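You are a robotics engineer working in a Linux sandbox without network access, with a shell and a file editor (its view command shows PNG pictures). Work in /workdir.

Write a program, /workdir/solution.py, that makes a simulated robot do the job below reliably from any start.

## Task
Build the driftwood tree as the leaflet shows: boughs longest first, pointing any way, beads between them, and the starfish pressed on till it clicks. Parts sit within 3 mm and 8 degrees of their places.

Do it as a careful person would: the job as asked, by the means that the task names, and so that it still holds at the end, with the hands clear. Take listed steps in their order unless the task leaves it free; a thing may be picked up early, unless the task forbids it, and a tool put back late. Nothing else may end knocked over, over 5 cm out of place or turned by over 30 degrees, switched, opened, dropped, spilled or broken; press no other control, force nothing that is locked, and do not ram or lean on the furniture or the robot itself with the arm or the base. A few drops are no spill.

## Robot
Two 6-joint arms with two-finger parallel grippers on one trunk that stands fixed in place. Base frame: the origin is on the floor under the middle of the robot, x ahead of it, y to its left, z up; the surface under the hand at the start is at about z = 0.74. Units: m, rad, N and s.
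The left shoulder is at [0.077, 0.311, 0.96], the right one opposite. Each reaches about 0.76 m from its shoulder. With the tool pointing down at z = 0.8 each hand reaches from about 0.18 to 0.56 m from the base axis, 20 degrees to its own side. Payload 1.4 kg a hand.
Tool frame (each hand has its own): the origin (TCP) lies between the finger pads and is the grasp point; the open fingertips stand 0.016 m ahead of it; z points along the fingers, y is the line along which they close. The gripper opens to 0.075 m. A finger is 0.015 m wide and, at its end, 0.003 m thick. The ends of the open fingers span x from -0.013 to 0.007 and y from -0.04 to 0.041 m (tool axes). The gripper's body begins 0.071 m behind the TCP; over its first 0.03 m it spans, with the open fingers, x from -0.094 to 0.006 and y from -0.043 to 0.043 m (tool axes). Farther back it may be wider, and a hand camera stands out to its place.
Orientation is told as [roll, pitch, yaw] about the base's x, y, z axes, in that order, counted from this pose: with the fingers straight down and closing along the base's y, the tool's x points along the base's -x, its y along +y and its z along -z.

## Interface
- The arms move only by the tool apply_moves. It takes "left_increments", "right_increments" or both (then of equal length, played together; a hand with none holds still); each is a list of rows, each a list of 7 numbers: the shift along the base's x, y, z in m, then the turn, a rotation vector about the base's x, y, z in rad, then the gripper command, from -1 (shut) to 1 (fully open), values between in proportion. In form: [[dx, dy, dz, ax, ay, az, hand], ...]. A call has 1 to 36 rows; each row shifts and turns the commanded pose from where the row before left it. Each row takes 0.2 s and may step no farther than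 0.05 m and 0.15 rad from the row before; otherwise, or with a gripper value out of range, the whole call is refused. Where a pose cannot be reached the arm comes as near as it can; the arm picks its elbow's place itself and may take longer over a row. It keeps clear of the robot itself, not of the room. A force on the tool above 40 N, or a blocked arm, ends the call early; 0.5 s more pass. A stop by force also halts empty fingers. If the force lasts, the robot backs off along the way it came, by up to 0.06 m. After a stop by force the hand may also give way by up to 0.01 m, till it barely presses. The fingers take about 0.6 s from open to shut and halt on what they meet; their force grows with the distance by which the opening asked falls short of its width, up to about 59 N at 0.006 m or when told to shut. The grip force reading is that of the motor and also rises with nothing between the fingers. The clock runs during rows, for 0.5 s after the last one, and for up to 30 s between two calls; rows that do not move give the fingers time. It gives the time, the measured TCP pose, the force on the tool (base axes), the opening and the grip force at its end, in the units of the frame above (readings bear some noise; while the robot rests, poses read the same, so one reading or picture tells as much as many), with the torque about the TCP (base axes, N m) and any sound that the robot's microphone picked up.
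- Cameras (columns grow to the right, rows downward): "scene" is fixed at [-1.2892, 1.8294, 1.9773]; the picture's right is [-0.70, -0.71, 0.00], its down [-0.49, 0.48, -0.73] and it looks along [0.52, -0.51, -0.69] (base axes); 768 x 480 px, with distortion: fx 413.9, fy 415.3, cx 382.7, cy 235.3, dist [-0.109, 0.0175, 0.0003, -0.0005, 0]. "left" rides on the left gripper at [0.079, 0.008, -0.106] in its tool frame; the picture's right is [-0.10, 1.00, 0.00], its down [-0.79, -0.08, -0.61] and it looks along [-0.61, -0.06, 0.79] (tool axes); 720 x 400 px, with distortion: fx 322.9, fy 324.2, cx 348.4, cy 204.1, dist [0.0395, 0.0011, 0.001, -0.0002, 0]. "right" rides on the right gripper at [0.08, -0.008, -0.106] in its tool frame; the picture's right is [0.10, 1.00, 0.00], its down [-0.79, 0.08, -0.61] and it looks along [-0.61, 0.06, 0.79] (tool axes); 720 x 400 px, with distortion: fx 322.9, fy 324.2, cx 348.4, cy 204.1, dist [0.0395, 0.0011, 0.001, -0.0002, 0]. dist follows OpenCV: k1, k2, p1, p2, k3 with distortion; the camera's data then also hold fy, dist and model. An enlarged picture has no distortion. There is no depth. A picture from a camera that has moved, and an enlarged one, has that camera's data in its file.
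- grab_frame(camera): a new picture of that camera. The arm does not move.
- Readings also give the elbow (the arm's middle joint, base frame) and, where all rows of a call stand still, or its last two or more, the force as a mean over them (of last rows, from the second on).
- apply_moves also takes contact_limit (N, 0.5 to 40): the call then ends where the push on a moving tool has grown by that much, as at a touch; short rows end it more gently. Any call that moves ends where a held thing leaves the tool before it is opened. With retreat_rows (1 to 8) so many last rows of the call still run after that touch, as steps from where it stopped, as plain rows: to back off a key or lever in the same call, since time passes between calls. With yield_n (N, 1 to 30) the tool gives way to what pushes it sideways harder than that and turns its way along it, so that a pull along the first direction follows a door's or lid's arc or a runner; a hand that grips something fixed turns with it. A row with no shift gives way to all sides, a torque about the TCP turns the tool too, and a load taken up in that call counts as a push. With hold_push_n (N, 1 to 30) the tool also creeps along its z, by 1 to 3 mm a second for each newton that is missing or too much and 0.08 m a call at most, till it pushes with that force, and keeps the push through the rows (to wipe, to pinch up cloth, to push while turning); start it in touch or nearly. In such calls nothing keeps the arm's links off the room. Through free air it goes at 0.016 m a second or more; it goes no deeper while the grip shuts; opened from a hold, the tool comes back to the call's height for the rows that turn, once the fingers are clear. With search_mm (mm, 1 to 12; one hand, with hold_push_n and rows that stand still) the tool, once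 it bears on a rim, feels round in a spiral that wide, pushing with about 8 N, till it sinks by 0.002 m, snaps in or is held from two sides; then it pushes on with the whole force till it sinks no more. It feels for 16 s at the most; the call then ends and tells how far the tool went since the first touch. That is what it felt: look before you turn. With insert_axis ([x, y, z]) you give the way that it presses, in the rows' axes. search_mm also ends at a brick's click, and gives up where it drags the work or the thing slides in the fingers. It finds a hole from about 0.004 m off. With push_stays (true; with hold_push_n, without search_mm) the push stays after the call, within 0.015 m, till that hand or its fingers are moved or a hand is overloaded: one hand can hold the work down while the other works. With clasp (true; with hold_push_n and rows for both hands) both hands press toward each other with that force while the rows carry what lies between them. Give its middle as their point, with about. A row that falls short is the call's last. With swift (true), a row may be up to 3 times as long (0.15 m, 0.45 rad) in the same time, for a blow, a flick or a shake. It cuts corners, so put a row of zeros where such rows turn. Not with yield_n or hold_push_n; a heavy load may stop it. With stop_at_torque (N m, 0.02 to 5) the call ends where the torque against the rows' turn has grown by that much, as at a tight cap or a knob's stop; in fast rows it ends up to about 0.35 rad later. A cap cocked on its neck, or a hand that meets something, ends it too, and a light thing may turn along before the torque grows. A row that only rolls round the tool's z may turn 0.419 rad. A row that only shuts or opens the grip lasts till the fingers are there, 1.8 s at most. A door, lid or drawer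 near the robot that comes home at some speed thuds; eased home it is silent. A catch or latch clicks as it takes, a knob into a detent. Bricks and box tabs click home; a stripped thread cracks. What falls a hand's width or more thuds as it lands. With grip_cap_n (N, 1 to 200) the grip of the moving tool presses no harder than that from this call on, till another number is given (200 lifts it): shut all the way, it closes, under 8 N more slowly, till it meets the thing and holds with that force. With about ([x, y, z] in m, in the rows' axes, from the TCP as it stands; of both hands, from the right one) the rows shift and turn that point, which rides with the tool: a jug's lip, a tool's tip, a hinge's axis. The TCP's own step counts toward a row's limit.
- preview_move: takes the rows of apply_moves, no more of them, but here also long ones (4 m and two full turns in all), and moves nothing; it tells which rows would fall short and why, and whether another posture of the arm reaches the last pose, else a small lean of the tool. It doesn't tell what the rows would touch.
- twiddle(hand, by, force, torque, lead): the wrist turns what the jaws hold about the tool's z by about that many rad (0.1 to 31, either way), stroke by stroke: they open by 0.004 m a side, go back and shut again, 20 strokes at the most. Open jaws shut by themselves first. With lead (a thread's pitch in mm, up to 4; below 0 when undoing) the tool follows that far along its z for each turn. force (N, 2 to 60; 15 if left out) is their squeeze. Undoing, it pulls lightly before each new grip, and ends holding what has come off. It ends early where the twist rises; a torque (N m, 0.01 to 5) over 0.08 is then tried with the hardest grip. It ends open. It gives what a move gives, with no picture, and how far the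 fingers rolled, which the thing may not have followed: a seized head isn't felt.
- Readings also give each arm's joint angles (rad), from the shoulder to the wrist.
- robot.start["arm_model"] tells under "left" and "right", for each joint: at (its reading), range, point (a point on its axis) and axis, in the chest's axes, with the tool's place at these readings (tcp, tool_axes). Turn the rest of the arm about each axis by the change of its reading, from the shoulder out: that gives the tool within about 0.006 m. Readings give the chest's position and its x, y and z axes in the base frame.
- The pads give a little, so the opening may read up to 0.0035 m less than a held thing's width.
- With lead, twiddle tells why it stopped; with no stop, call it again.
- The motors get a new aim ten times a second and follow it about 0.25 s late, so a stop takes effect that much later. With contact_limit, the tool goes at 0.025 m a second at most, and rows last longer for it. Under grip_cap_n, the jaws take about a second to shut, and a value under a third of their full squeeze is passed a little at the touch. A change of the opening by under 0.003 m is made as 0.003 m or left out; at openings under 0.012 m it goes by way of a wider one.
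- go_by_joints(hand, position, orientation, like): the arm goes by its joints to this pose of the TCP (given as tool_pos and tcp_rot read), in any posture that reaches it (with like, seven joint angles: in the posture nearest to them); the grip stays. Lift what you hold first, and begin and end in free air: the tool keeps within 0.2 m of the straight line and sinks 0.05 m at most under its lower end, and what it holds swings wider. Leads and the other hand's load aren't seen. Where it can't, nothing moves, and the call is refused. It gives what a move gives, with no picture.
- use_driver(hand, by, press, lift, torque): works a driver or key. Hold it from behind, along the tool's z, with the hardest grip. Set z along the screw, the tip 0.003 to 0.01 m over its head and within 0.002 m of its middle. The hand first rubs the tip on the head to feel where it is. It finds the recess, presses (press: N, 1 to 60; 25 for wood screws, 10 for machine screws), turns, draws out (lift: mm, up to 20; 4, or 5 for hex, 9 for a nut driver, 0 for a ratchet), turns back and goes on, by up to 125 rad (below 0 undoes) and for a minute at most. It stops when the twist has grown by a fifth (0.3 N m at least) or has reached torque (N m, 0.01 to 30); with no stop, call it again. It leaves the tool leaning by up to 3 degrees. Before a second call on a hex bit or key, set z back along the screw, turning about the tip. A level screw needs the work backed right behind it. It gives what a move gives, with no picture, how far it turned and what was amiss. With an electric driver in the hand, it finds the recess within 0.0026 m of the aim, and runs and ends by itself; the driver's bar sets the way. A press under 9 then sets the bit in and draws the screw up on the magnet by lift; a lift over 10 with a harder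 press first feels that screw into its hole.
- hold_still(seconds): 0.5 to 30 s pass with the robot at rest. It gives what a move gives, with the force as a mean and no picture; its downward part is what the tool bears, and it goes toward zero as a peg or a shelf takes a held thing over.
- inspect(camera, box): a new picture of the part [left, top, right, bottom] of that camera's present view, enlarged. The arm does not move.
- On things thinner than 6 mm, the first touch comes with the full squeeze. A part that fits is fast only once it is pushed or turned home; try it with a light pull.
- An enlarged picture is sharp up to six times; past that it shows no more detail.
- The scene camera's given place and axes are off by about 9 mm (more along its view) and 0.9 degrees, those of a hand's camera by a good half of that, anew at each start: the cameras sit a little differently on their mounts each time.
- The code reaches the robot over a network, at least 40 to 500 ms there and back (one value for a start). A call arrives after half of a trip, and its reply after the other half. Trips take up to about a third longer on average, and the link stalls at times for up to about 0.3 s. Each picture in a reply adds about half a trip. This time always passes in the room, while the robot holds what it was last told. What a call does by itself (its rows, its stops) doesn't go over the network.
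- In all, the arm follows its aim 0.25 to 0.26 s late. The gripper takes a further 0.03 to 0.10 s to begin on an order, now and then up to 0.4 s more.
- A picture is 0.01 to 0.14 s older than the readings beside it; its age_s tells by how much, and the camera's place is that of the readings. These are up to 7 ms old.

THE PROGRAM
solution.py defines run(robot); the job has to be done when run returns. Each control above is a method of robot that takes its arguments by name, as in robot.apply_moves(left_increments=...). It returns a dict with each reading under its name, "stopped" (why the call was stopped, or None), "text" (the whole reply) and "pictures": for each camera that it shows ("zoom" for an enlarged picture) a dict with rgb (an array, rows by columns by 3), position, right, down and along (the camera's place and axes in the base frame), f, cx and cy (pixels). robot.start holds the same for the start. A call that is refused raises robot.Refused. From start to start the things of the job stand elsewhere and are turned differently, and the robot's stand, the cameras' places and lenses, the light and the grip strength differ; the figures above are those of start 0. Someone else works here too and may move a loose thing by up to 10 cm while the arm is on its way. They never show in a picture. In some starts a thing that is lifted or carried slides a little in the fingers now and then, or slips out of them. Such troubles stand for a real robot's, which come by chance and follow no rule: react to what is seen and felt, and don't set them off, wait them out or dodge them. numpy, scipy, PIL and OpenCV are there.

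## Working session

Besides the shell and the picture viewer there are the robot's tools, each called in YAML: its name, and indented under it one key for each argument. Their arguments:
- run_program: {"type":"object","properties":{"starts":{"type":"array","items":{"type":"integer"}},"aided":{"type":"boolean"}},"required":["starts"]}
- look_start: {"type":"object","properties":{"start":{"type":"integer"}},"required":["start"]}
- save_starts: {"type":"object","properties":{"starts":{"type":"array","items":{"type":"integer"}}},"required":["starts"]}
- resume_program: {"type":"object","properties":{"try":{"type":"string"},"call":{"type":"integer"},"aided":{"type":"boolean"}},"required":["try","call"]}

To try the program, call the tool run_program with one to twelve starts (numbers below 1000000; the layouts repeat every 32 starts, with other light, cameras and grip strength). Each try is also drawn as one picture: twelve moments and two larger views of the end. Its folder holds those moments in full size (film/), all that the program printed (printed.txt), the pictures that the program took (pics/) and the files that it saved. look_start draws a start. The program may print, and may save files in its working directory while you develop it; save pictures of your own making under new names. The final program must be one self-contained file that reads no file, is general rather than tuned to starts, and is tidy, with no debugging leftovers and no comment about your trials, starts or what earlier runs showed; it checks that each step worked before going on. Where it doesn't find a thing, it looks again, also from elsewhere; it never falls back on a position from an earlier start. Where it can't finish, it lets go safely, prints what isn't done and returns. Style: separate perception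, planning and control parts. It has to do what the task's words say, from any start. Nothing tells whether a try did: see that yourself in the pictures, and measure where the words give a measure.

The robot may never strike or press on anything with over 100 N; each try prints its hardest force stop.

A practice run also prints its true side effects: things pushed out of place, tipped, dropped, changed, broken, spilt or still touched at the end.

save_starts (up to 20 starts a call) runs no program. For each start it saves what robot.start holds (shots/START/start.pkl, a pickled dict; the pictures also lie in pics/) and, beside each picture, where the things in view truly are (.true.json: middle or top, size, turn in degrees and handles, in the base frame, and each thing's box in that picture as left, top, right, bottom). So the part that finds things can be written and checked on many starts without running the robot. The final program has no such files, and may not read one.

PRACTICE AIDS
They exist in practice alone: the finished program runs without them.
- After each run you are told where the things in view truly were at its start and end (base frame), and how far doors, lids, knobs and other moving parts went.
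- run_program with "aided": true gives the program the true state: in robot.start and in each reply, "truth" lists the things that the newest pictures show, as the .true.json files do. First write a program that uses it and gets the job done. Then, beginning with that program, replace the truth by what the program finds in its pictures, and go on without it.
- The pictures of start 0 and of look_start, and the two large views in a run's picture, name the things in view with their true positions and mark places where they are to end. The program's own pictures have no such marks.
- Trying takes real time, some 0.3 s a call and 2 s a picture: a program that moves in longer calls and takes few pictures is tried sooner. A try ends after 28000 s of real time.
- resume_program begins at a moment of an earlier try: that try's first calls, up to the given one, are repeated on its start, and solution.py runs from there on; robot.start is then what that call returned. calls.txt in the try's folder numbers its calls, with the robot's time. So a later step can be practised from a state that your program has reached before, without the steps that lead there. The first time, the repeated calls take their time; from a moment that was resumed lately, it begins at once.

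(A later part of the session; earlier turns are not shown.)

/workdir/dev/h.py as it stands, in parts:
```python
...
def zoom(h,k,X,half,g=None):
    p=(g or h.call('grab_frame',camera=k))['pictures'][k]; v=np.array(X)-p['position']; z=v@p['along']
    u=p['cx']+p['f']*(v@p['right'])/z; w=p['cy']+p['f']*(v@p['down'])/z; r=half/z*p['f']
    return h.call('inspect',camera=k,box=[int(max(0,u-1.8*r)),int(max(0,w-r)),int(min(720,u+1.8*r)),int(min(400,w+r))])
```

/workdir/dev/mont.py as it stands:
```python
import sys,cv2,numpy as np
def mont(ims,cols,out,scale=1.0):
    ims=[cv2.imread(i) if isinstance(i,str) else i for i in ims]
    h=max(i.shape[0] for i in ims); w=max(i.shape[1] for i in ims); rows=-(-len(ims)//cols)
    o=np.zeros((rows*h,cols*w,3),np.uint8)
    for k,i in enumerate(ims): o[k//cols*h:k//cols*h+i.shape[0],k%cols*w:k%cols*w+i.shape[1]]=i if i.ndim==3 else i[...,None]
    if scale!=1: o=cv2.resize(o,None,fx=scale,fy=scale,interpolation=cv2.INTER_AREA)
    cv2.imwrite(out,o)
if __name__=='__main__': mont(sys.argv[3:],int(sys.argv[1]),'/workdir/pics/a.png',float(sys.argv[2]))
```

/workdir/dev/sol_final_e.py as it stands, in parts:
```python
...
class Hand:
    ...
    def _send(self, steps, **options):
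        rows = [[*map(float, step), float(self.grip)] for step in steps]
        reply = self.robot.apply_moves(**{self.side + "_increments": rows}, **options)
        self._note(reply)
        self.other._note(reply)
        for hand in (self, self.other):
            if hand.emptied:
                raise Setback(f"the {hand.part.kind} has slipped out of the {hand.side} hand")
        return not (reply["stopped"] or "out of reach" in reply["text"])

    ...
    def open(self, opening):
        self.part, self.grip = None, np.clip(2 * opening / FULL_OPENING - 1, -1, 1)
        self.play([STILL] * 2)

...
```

```bash
cd /workdir && python3 - <<'E'
import sys,cv2,numpy as np
sys.path.insert(0,'dev')
from mont import mont
ims=[]
for n in (162,167,184,458,460,463,472,484,497,509):
    im=cv2.rotate(cv2.imread(f'runs/075_start189/pics/{n}_zoom.png'),cv2.ROTATE_180); im=cv2.resize(im,(720,400)); cv2.putText(im,str(n),(5,35),0,1.2,(0,0,255),2); ims.append(im)
mont(ims,4,'/workdir/pics/a.png',.5)
E
sed -n 425,500p runs/075_start189/calls.txt | tr '\n' ';' | sed 's/apply_moves/M/g; s/inspect/I/g'
```

```text
425 1205.9 s I;426 1210.0 s M;427 1210.1 s I;428 1211.3 s M;429 1215.1 s M;430 1215.2 s I;431 1218.5 s M;432 1218.6 s I;433 1219.9 s M;434 1223.1 s M;435 1223.2 s I;436 1226.7 s M;437 1226.8 s I;438 1231.0 s M;439 1231.1 s I;440 1232.2 s M;441 1236.1 s M;442 1236.2 s I;443 1239.3 s M;444 1239.4 s I;445 1240.7 s M;446 1243.9 s M;447 1244.0 s I;448 1247.5 s M;449 1247.6 s I;450 1251.7 s M;451 1251.8 s I;452 1253.0 s M;453 1256.2 s M;454 1256.3 s I;455 1259.6 s M;456 1259.7 s I;457 1262.6 s M;458 1265.0 s M;459 1267.4 s M;460 1270.8 s M;461 1278.8 s M;462 1281.0 s M;463 1282.5 s M;464 1289.6 s M;465 1289.7 s I;466 1296.1 s M;467 1296.2 s I;468 1298.2 s M;469 1298.4 s I;470 1304.8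 s M;471 1304.9 s I;472 1308.8 s M;473 1315.6 s M;474 1318.8 s M;475 1322.0 s M;476 1323.3 s M;477 1326.5 s M;478 1330.3 s M;479 1330.4 s I;480 1331.6 s M;481 1335.6 s M;482 1335.7 s I;483 1339.0 s M;484 1339.1 s I;485 1342.0 s M;486 1343.5 s M;487 1346.1 s M;488 1347.3 s M;489 1350.7 s M;490 1358.4 s M;491 1360.8 s M;492 1367.9 s M;493 1368.0 s I;494 1374.4 s M;495 1374.5 s I;496 1376.3 s M;497 1377.5 s M;498 1377.6 s I;499 1384.0 s M;500 1384.1 s I;
```

View /workdir/pics/a.png

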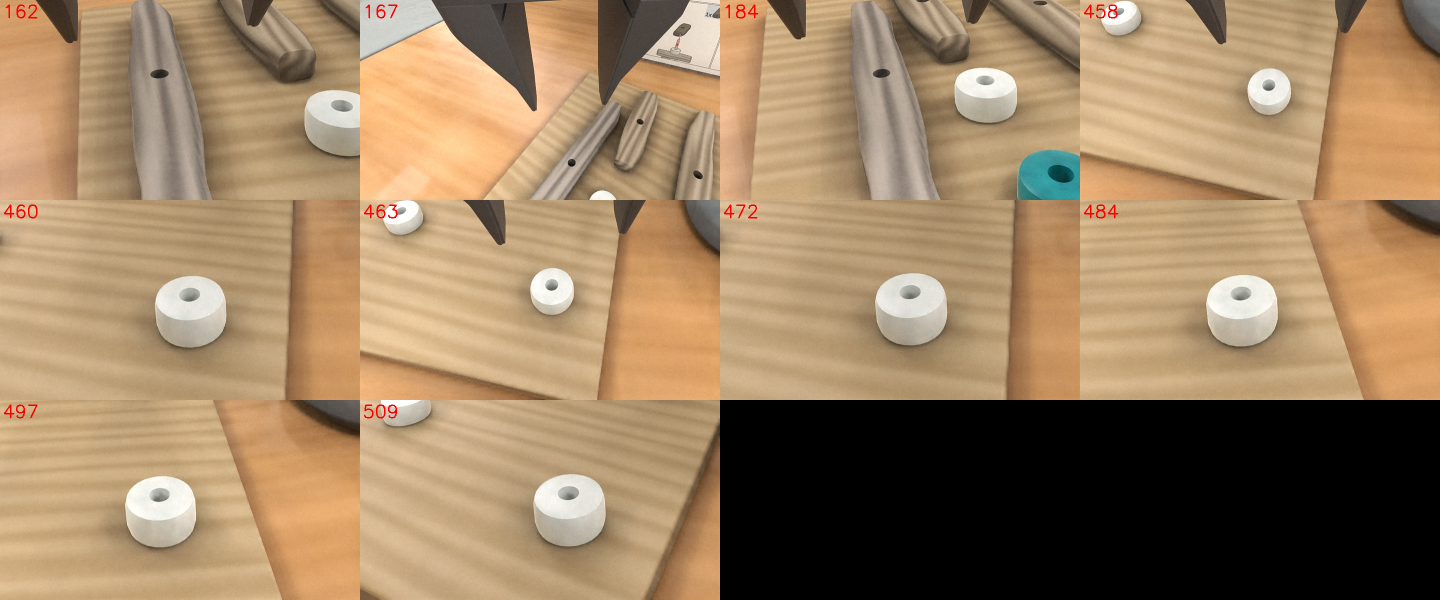

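```bash
cd /workdir && python3 - <<'E'
import glob,os
calls=[l.split() for l in open('runs/075_start189/calls.txt')]
I=[int(c[0]) for c in calls if c[-1]=='inspect']
Z=sorted(int(os.path.basename(f).split('_')[0]) for f in glob.glob('runs/075_start189/pics/*zoom.png'))
print(len(I),len(Z))
for i,z in zip(I,Z):
    if z in (162,184,460,472,484,497,509): print(z,i,[ (c[0],c[1],c[-1][0]) for c in calls[i-1:i+4]])
E
cp dev/sol_final_e.py /tmp/keep_final_e.py
cat > solution.py <<'E'
def run(robot):
    print(robot.start["stopped"])
    print(robot.start["text"][:1500])
E
```

```text
163 163
162 131 [('131', '371.6', 'i'), ('132', '374.5', 'a'), ('133', '376.8', 'a'), ('134', '380.2', 'a'), ('135', '384.1', 'a')]
184 151 [('151', '414.8', 'i'), ('152', '417.8', 'a'), ('153', '419.4', 'a'), ('154', '421.8', 'a'), ('155', '423.0', 'a')]
460 408 [('408', '1177.2', 'i'), ('409', '1178.5', 'a'), ('410', '1181.8', 'a'), ('411', '1181.9', 'i'), ('412', '1185.4', 'a')]
472 420 [('420', '1197.6', 'i'), ('421', '1198.9', 'a'), ('422', '1202.2', 'a'), ('423', '1202.2', 'i'), ('424', '1205.8', 'a')]
484 432 [('432', '1218.6', 'i'), ('433', '1219.9', 'a'), ('434', '1223.1', 'a'), ('435', '1223.2', 'i'), ('436', '1226.7', 'a')]
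497 444 [('444', '1239.4', 'i'), ('445', '1240.7', 'a'), ('446', '1243.9', 'a'), ('447', '1244.0', 'i'), ('448', '1247.5', 'a')]
509 456 [('456', '1259.7', 'i'), ('457', '1262.6', 'a'), ('458', '1265.0', 'a'), ('459', '1267.4', 'a'), ('460', '1270.8', 'a')]
```

resume_program:
  try: "075_start189"
  call: 409

```text
start 189: the program ran to its end; ended at 1179 s after 0 calls; force stops 0; side effects: none; picture: runs/076_start189/film.png
truly, at the start (base frame, m): driftwood bough middle [0.421, -0.128, 0.755], turned -1.0 degrees; teal glass bead middle [0.405, 0.355, 0.754], turned -124.0 degrees; driftwood bough middle [0.418, 0.518, 0.755], turned -10.0 degrees; teal glass bead middle [0.349, -0.066, 0.754], turned -93.0 degrees; driftwood bough middle [0.43, 0.4, 0.755], turned -7.0 degrees; teal glass bead middle [0.321, 0.473, 0.754], turned -98.0 degrees; driftwood bough middle [0.464, -0.015, 0.755], turned -1.0 degrees; green glass bead middle [0.343, -0.007, 0.754], turned -93.0 degrees; driftwood bough middle [0.469, -0.073, 0.755], turned -5.0 degrees; green glass bead middle [0.31, 0.416, 0.754], turned -98.0 degrees; driftwood bough middle [0.465, 0.454, 0.755], turned -7.0 degrees; white glass bead middle [0.376, 0.465, 0.754], turned -98.0 degrees; driftwood bough middle [0.493, 0.042, 0.755], turned -1.0 degrees; white glass bead middle [0.326, 0.355, 0.754], turned -98.0 degrees; driftwood bough middle [0.467, 0.336, 0.755], turned -10.0 degrees; starfish topper middle [0.4, 0.045, 0.756], turned 157.0 degrees
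truly, at the end (base frame, m): driftwood bough middle [0.409, 0.195, 0.777], turned -15.0 degrees; teal glass bead middle [0.409, 0.195, 0.841], turned -148.0 degrees; driftwood bough middle [0.408, 0.194, 0.803], turned -16.0 degrees; teal glass bead middle [0.408, 0.194, 0.79], turned -61.0 degrees; driftwood bough middle [0.409, 0.195, 0.829], turned -18.0 degrees; teal glass bead middle [0.409, 0.195, 0.816], turned -144.0 degrees; driftwood bough middle [0.409, 0.195, 0.854], turned -20.0 degrees; green glass bead middle [0.408, 0.195, 0.867], turned -63.0 degrees; driftwood bough middle [0.408, 0.196, 0.88], turned -16.0 degrees; green glass bead middle [0.409, 0.195, 0.893], turned -154.0 degrees; driftwood bough middle [0.408, 0.195, 0.906], turned -15.0 degrees; white glass bead middle [0.376, 0.466, 0.754], turned -98.0 degrees; driftwood bough middle [0.493, 0.042, 0.755], turned -1.0 degrees; white glass bead middle [0.326, 0.356, 0.754], turned -98.0 degrees; driftwood bough middle [0.467, 0.337, 0.755], turned -10.0 degrees; starfish topper middle [0.4, 0.045, 0.756], turned 157.0 degrees
None
clock: 1178.5
left_tool_pos: [0.3103, 0.349, 0.8153]
left_tcp_rot: [-0.019, -0.583, 0.206]
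left_contact_force: [1.3, -0.3, 0.9]
left_torque: [-0.01, 0.0, -0.03]
left_gripper_width: 0.0441
left_gripper_force: 0.1
left_joint angles: [-0.208, -0.136, 0.0, 2.751, -0.056, 1.55, -0.002]
left_elbow: [0.045, 0.2969, 1.222]
left hand out of reach, approached as far as the arm can: row 3 (row 3: the arm would meet the robot's body; short by 0.004 m and 0.0 rad)
right_tool_pos: [0.2738, -0.379, 1.0289]
right_tcp_rot: [0.021, -0.335, -0.117]
right_contact_force: [-0.5, -0.5, 0.1]
right_torque: [-0.04, 0.0, -0.03]
right_gripper_width: 0.0749
right_gripper_force: 0.0
right_joint angles: [-0.384, -0.279, 0.0, 1.864, 1.239, 1.464, -0.253]
right_elbow: [0.0109, -0.2799, 1.2139]
left joints allow a turn about the tool's z of: [2.094, -2.269]
chest position: [-0.0, -0.0, 0.96]
chest axes: [[1.0, 0.0, 0.0], [0.0, 1.0, 0.0], [0.0, 0.0, 1.0]]
```

```bash
cd /workdir && cp dev/sol_final_e.py solution.py && for r in runs/074_start* runs/075_start*; do cmp -s solution.py $r/solution.py && echo -n "same " || echo -n "DIFF "; done; echo; python3 -m py_compile solution.py && wc -l solution.py; sed -n 1,22p solution.py; echo ...; grep -n -i -E "\b(trial|earlier run|start [0-9]+|seed|layout|truth|debug|todo|practice|pickle|np\.load|imread|imwrite)\b" solution.py; grep -n "^# [A-Z]" solution.py | head -30; grep -n "print(" solution.py; tail -62 solution.py
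```

```text
same same same same same same same same same same same same 
2381 solution.py
"""Builds the driftwood tree with a two-armed robot.

One hand takes a part and threads it on the rod while the other hand's camera watches from the side.
A part that cannot be taken to the rod as it lies is first laid down elsewhere.
Sections: constants, geometry, perception, planning, control, the job. Units: m, rad, N.
"""
import collections
import functools
import itertools
from dataclasses import dataclass, field, replace

import cv2
import numpy as np
from scipy import ndimage, optimize
from scipy.sparse import csgraph
from scipy.spatial.transform import Rotation

# ======================================================================================
# Constants: the kit as its leaflet lists it, and the hand
# ======================================================================================

DEG = np.pi / 180
...
19:# Constants: the kit as its leaflet lists it, and the hand
44:# The starfish's frame: its origin is the star's middle, z points away from the socket, x stands on the star's faces.
67:# Geometry
359:# Perception: pictures, and what is found in them
905:# Perception: the arms' errors, from seeing the same things from many sides
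1017:# Perception: what lies where
1229:# Planning: what is in the way, and ways round it
1375:# Planning: grasps, and ways down the rod
1657:# Control
1873:# Looking about
2122:# The job
2360:            print(f"With {len(self.bench.tree)} parts on the rod: {mishap}.")
2379:        print("The tree is built, and the starfish has clicked home.")
2381:        print("Not done:", *(f"{kind}," for kind in ORDER[len(builder.bench.tree):]), "pressing the starfish home.")
            raise Setback("the starfish has not clicked home")

    # ---- the whole ----

    def free_hands(self):
        """Puts down what the hands still hold after a setback."""
        for hand in self.crew.hands:
            if hand.part and (hand.emptied or self.is_on_rod(hand)):
                self.let_go(hand)
            elif hand.part:
                self.lay_down(hand, hand.part.pose)
            elif hand.pose.p[2] < BOARD_Z + APPROACH:
                hand.move(hand.pose.shifted(UP * APPROACH))

    def carry_out(self, plan):
        hand = self.crew.hand_of(plan.arm)
        try:
            self.take(hand, plan)
            (self.thread if plan.on_rod else self.lay_down)(hand, plan.goal)
        except Setback:
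            plan.part.failures += [(plan.arm, pose @ plan.grasp) for pose in (plan.part.pose, plan.goal)]
            raise

    def step(self):
        self.free_hands()
        if not self.surveyed:
            self.scout.survey()
            self.surveyed = True
        elif len(self.bench.tree) == len(ORDER):
            self.press_star()
        elif not self.bench.tip_certain:
            self.scout.locate_rod()
        else:
            plan = self.choose()
            self.carry_out(plan)

    def attempt(self, action):
        try:
            action()
        except self.mishaps as mishap:
            print(f"With {len(self.bench.tree)} parts on the rod: {mishap}.")

    def build(self):
        tries = collections.Counter()
        while not self.clicked and tries[len(self.bench.tree)] < TRIES and self.vain_searches < SEARCHES:
            tries[len(self.bench.tree)] += 1
            self.attempt(self.step)

    def clear_away(self):
        self.attempt(self.free_hands)
        for hand in self.crew.hands if self.bench.tip is not None else ():
            self.attempt(functools.partial(self.crew.park, hand))


def run(robot):
    builder = Builder(robot)
    builder.build()
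    builder.clear_away()
    if builder.clicked:
        print("The tree is built, and the starfish has clicked home.")
    else:
        print("Not done:", *(f"{kind}," for kind in ORDER[len(builder.bench.tree):]), "pressing the starfish home.")
```

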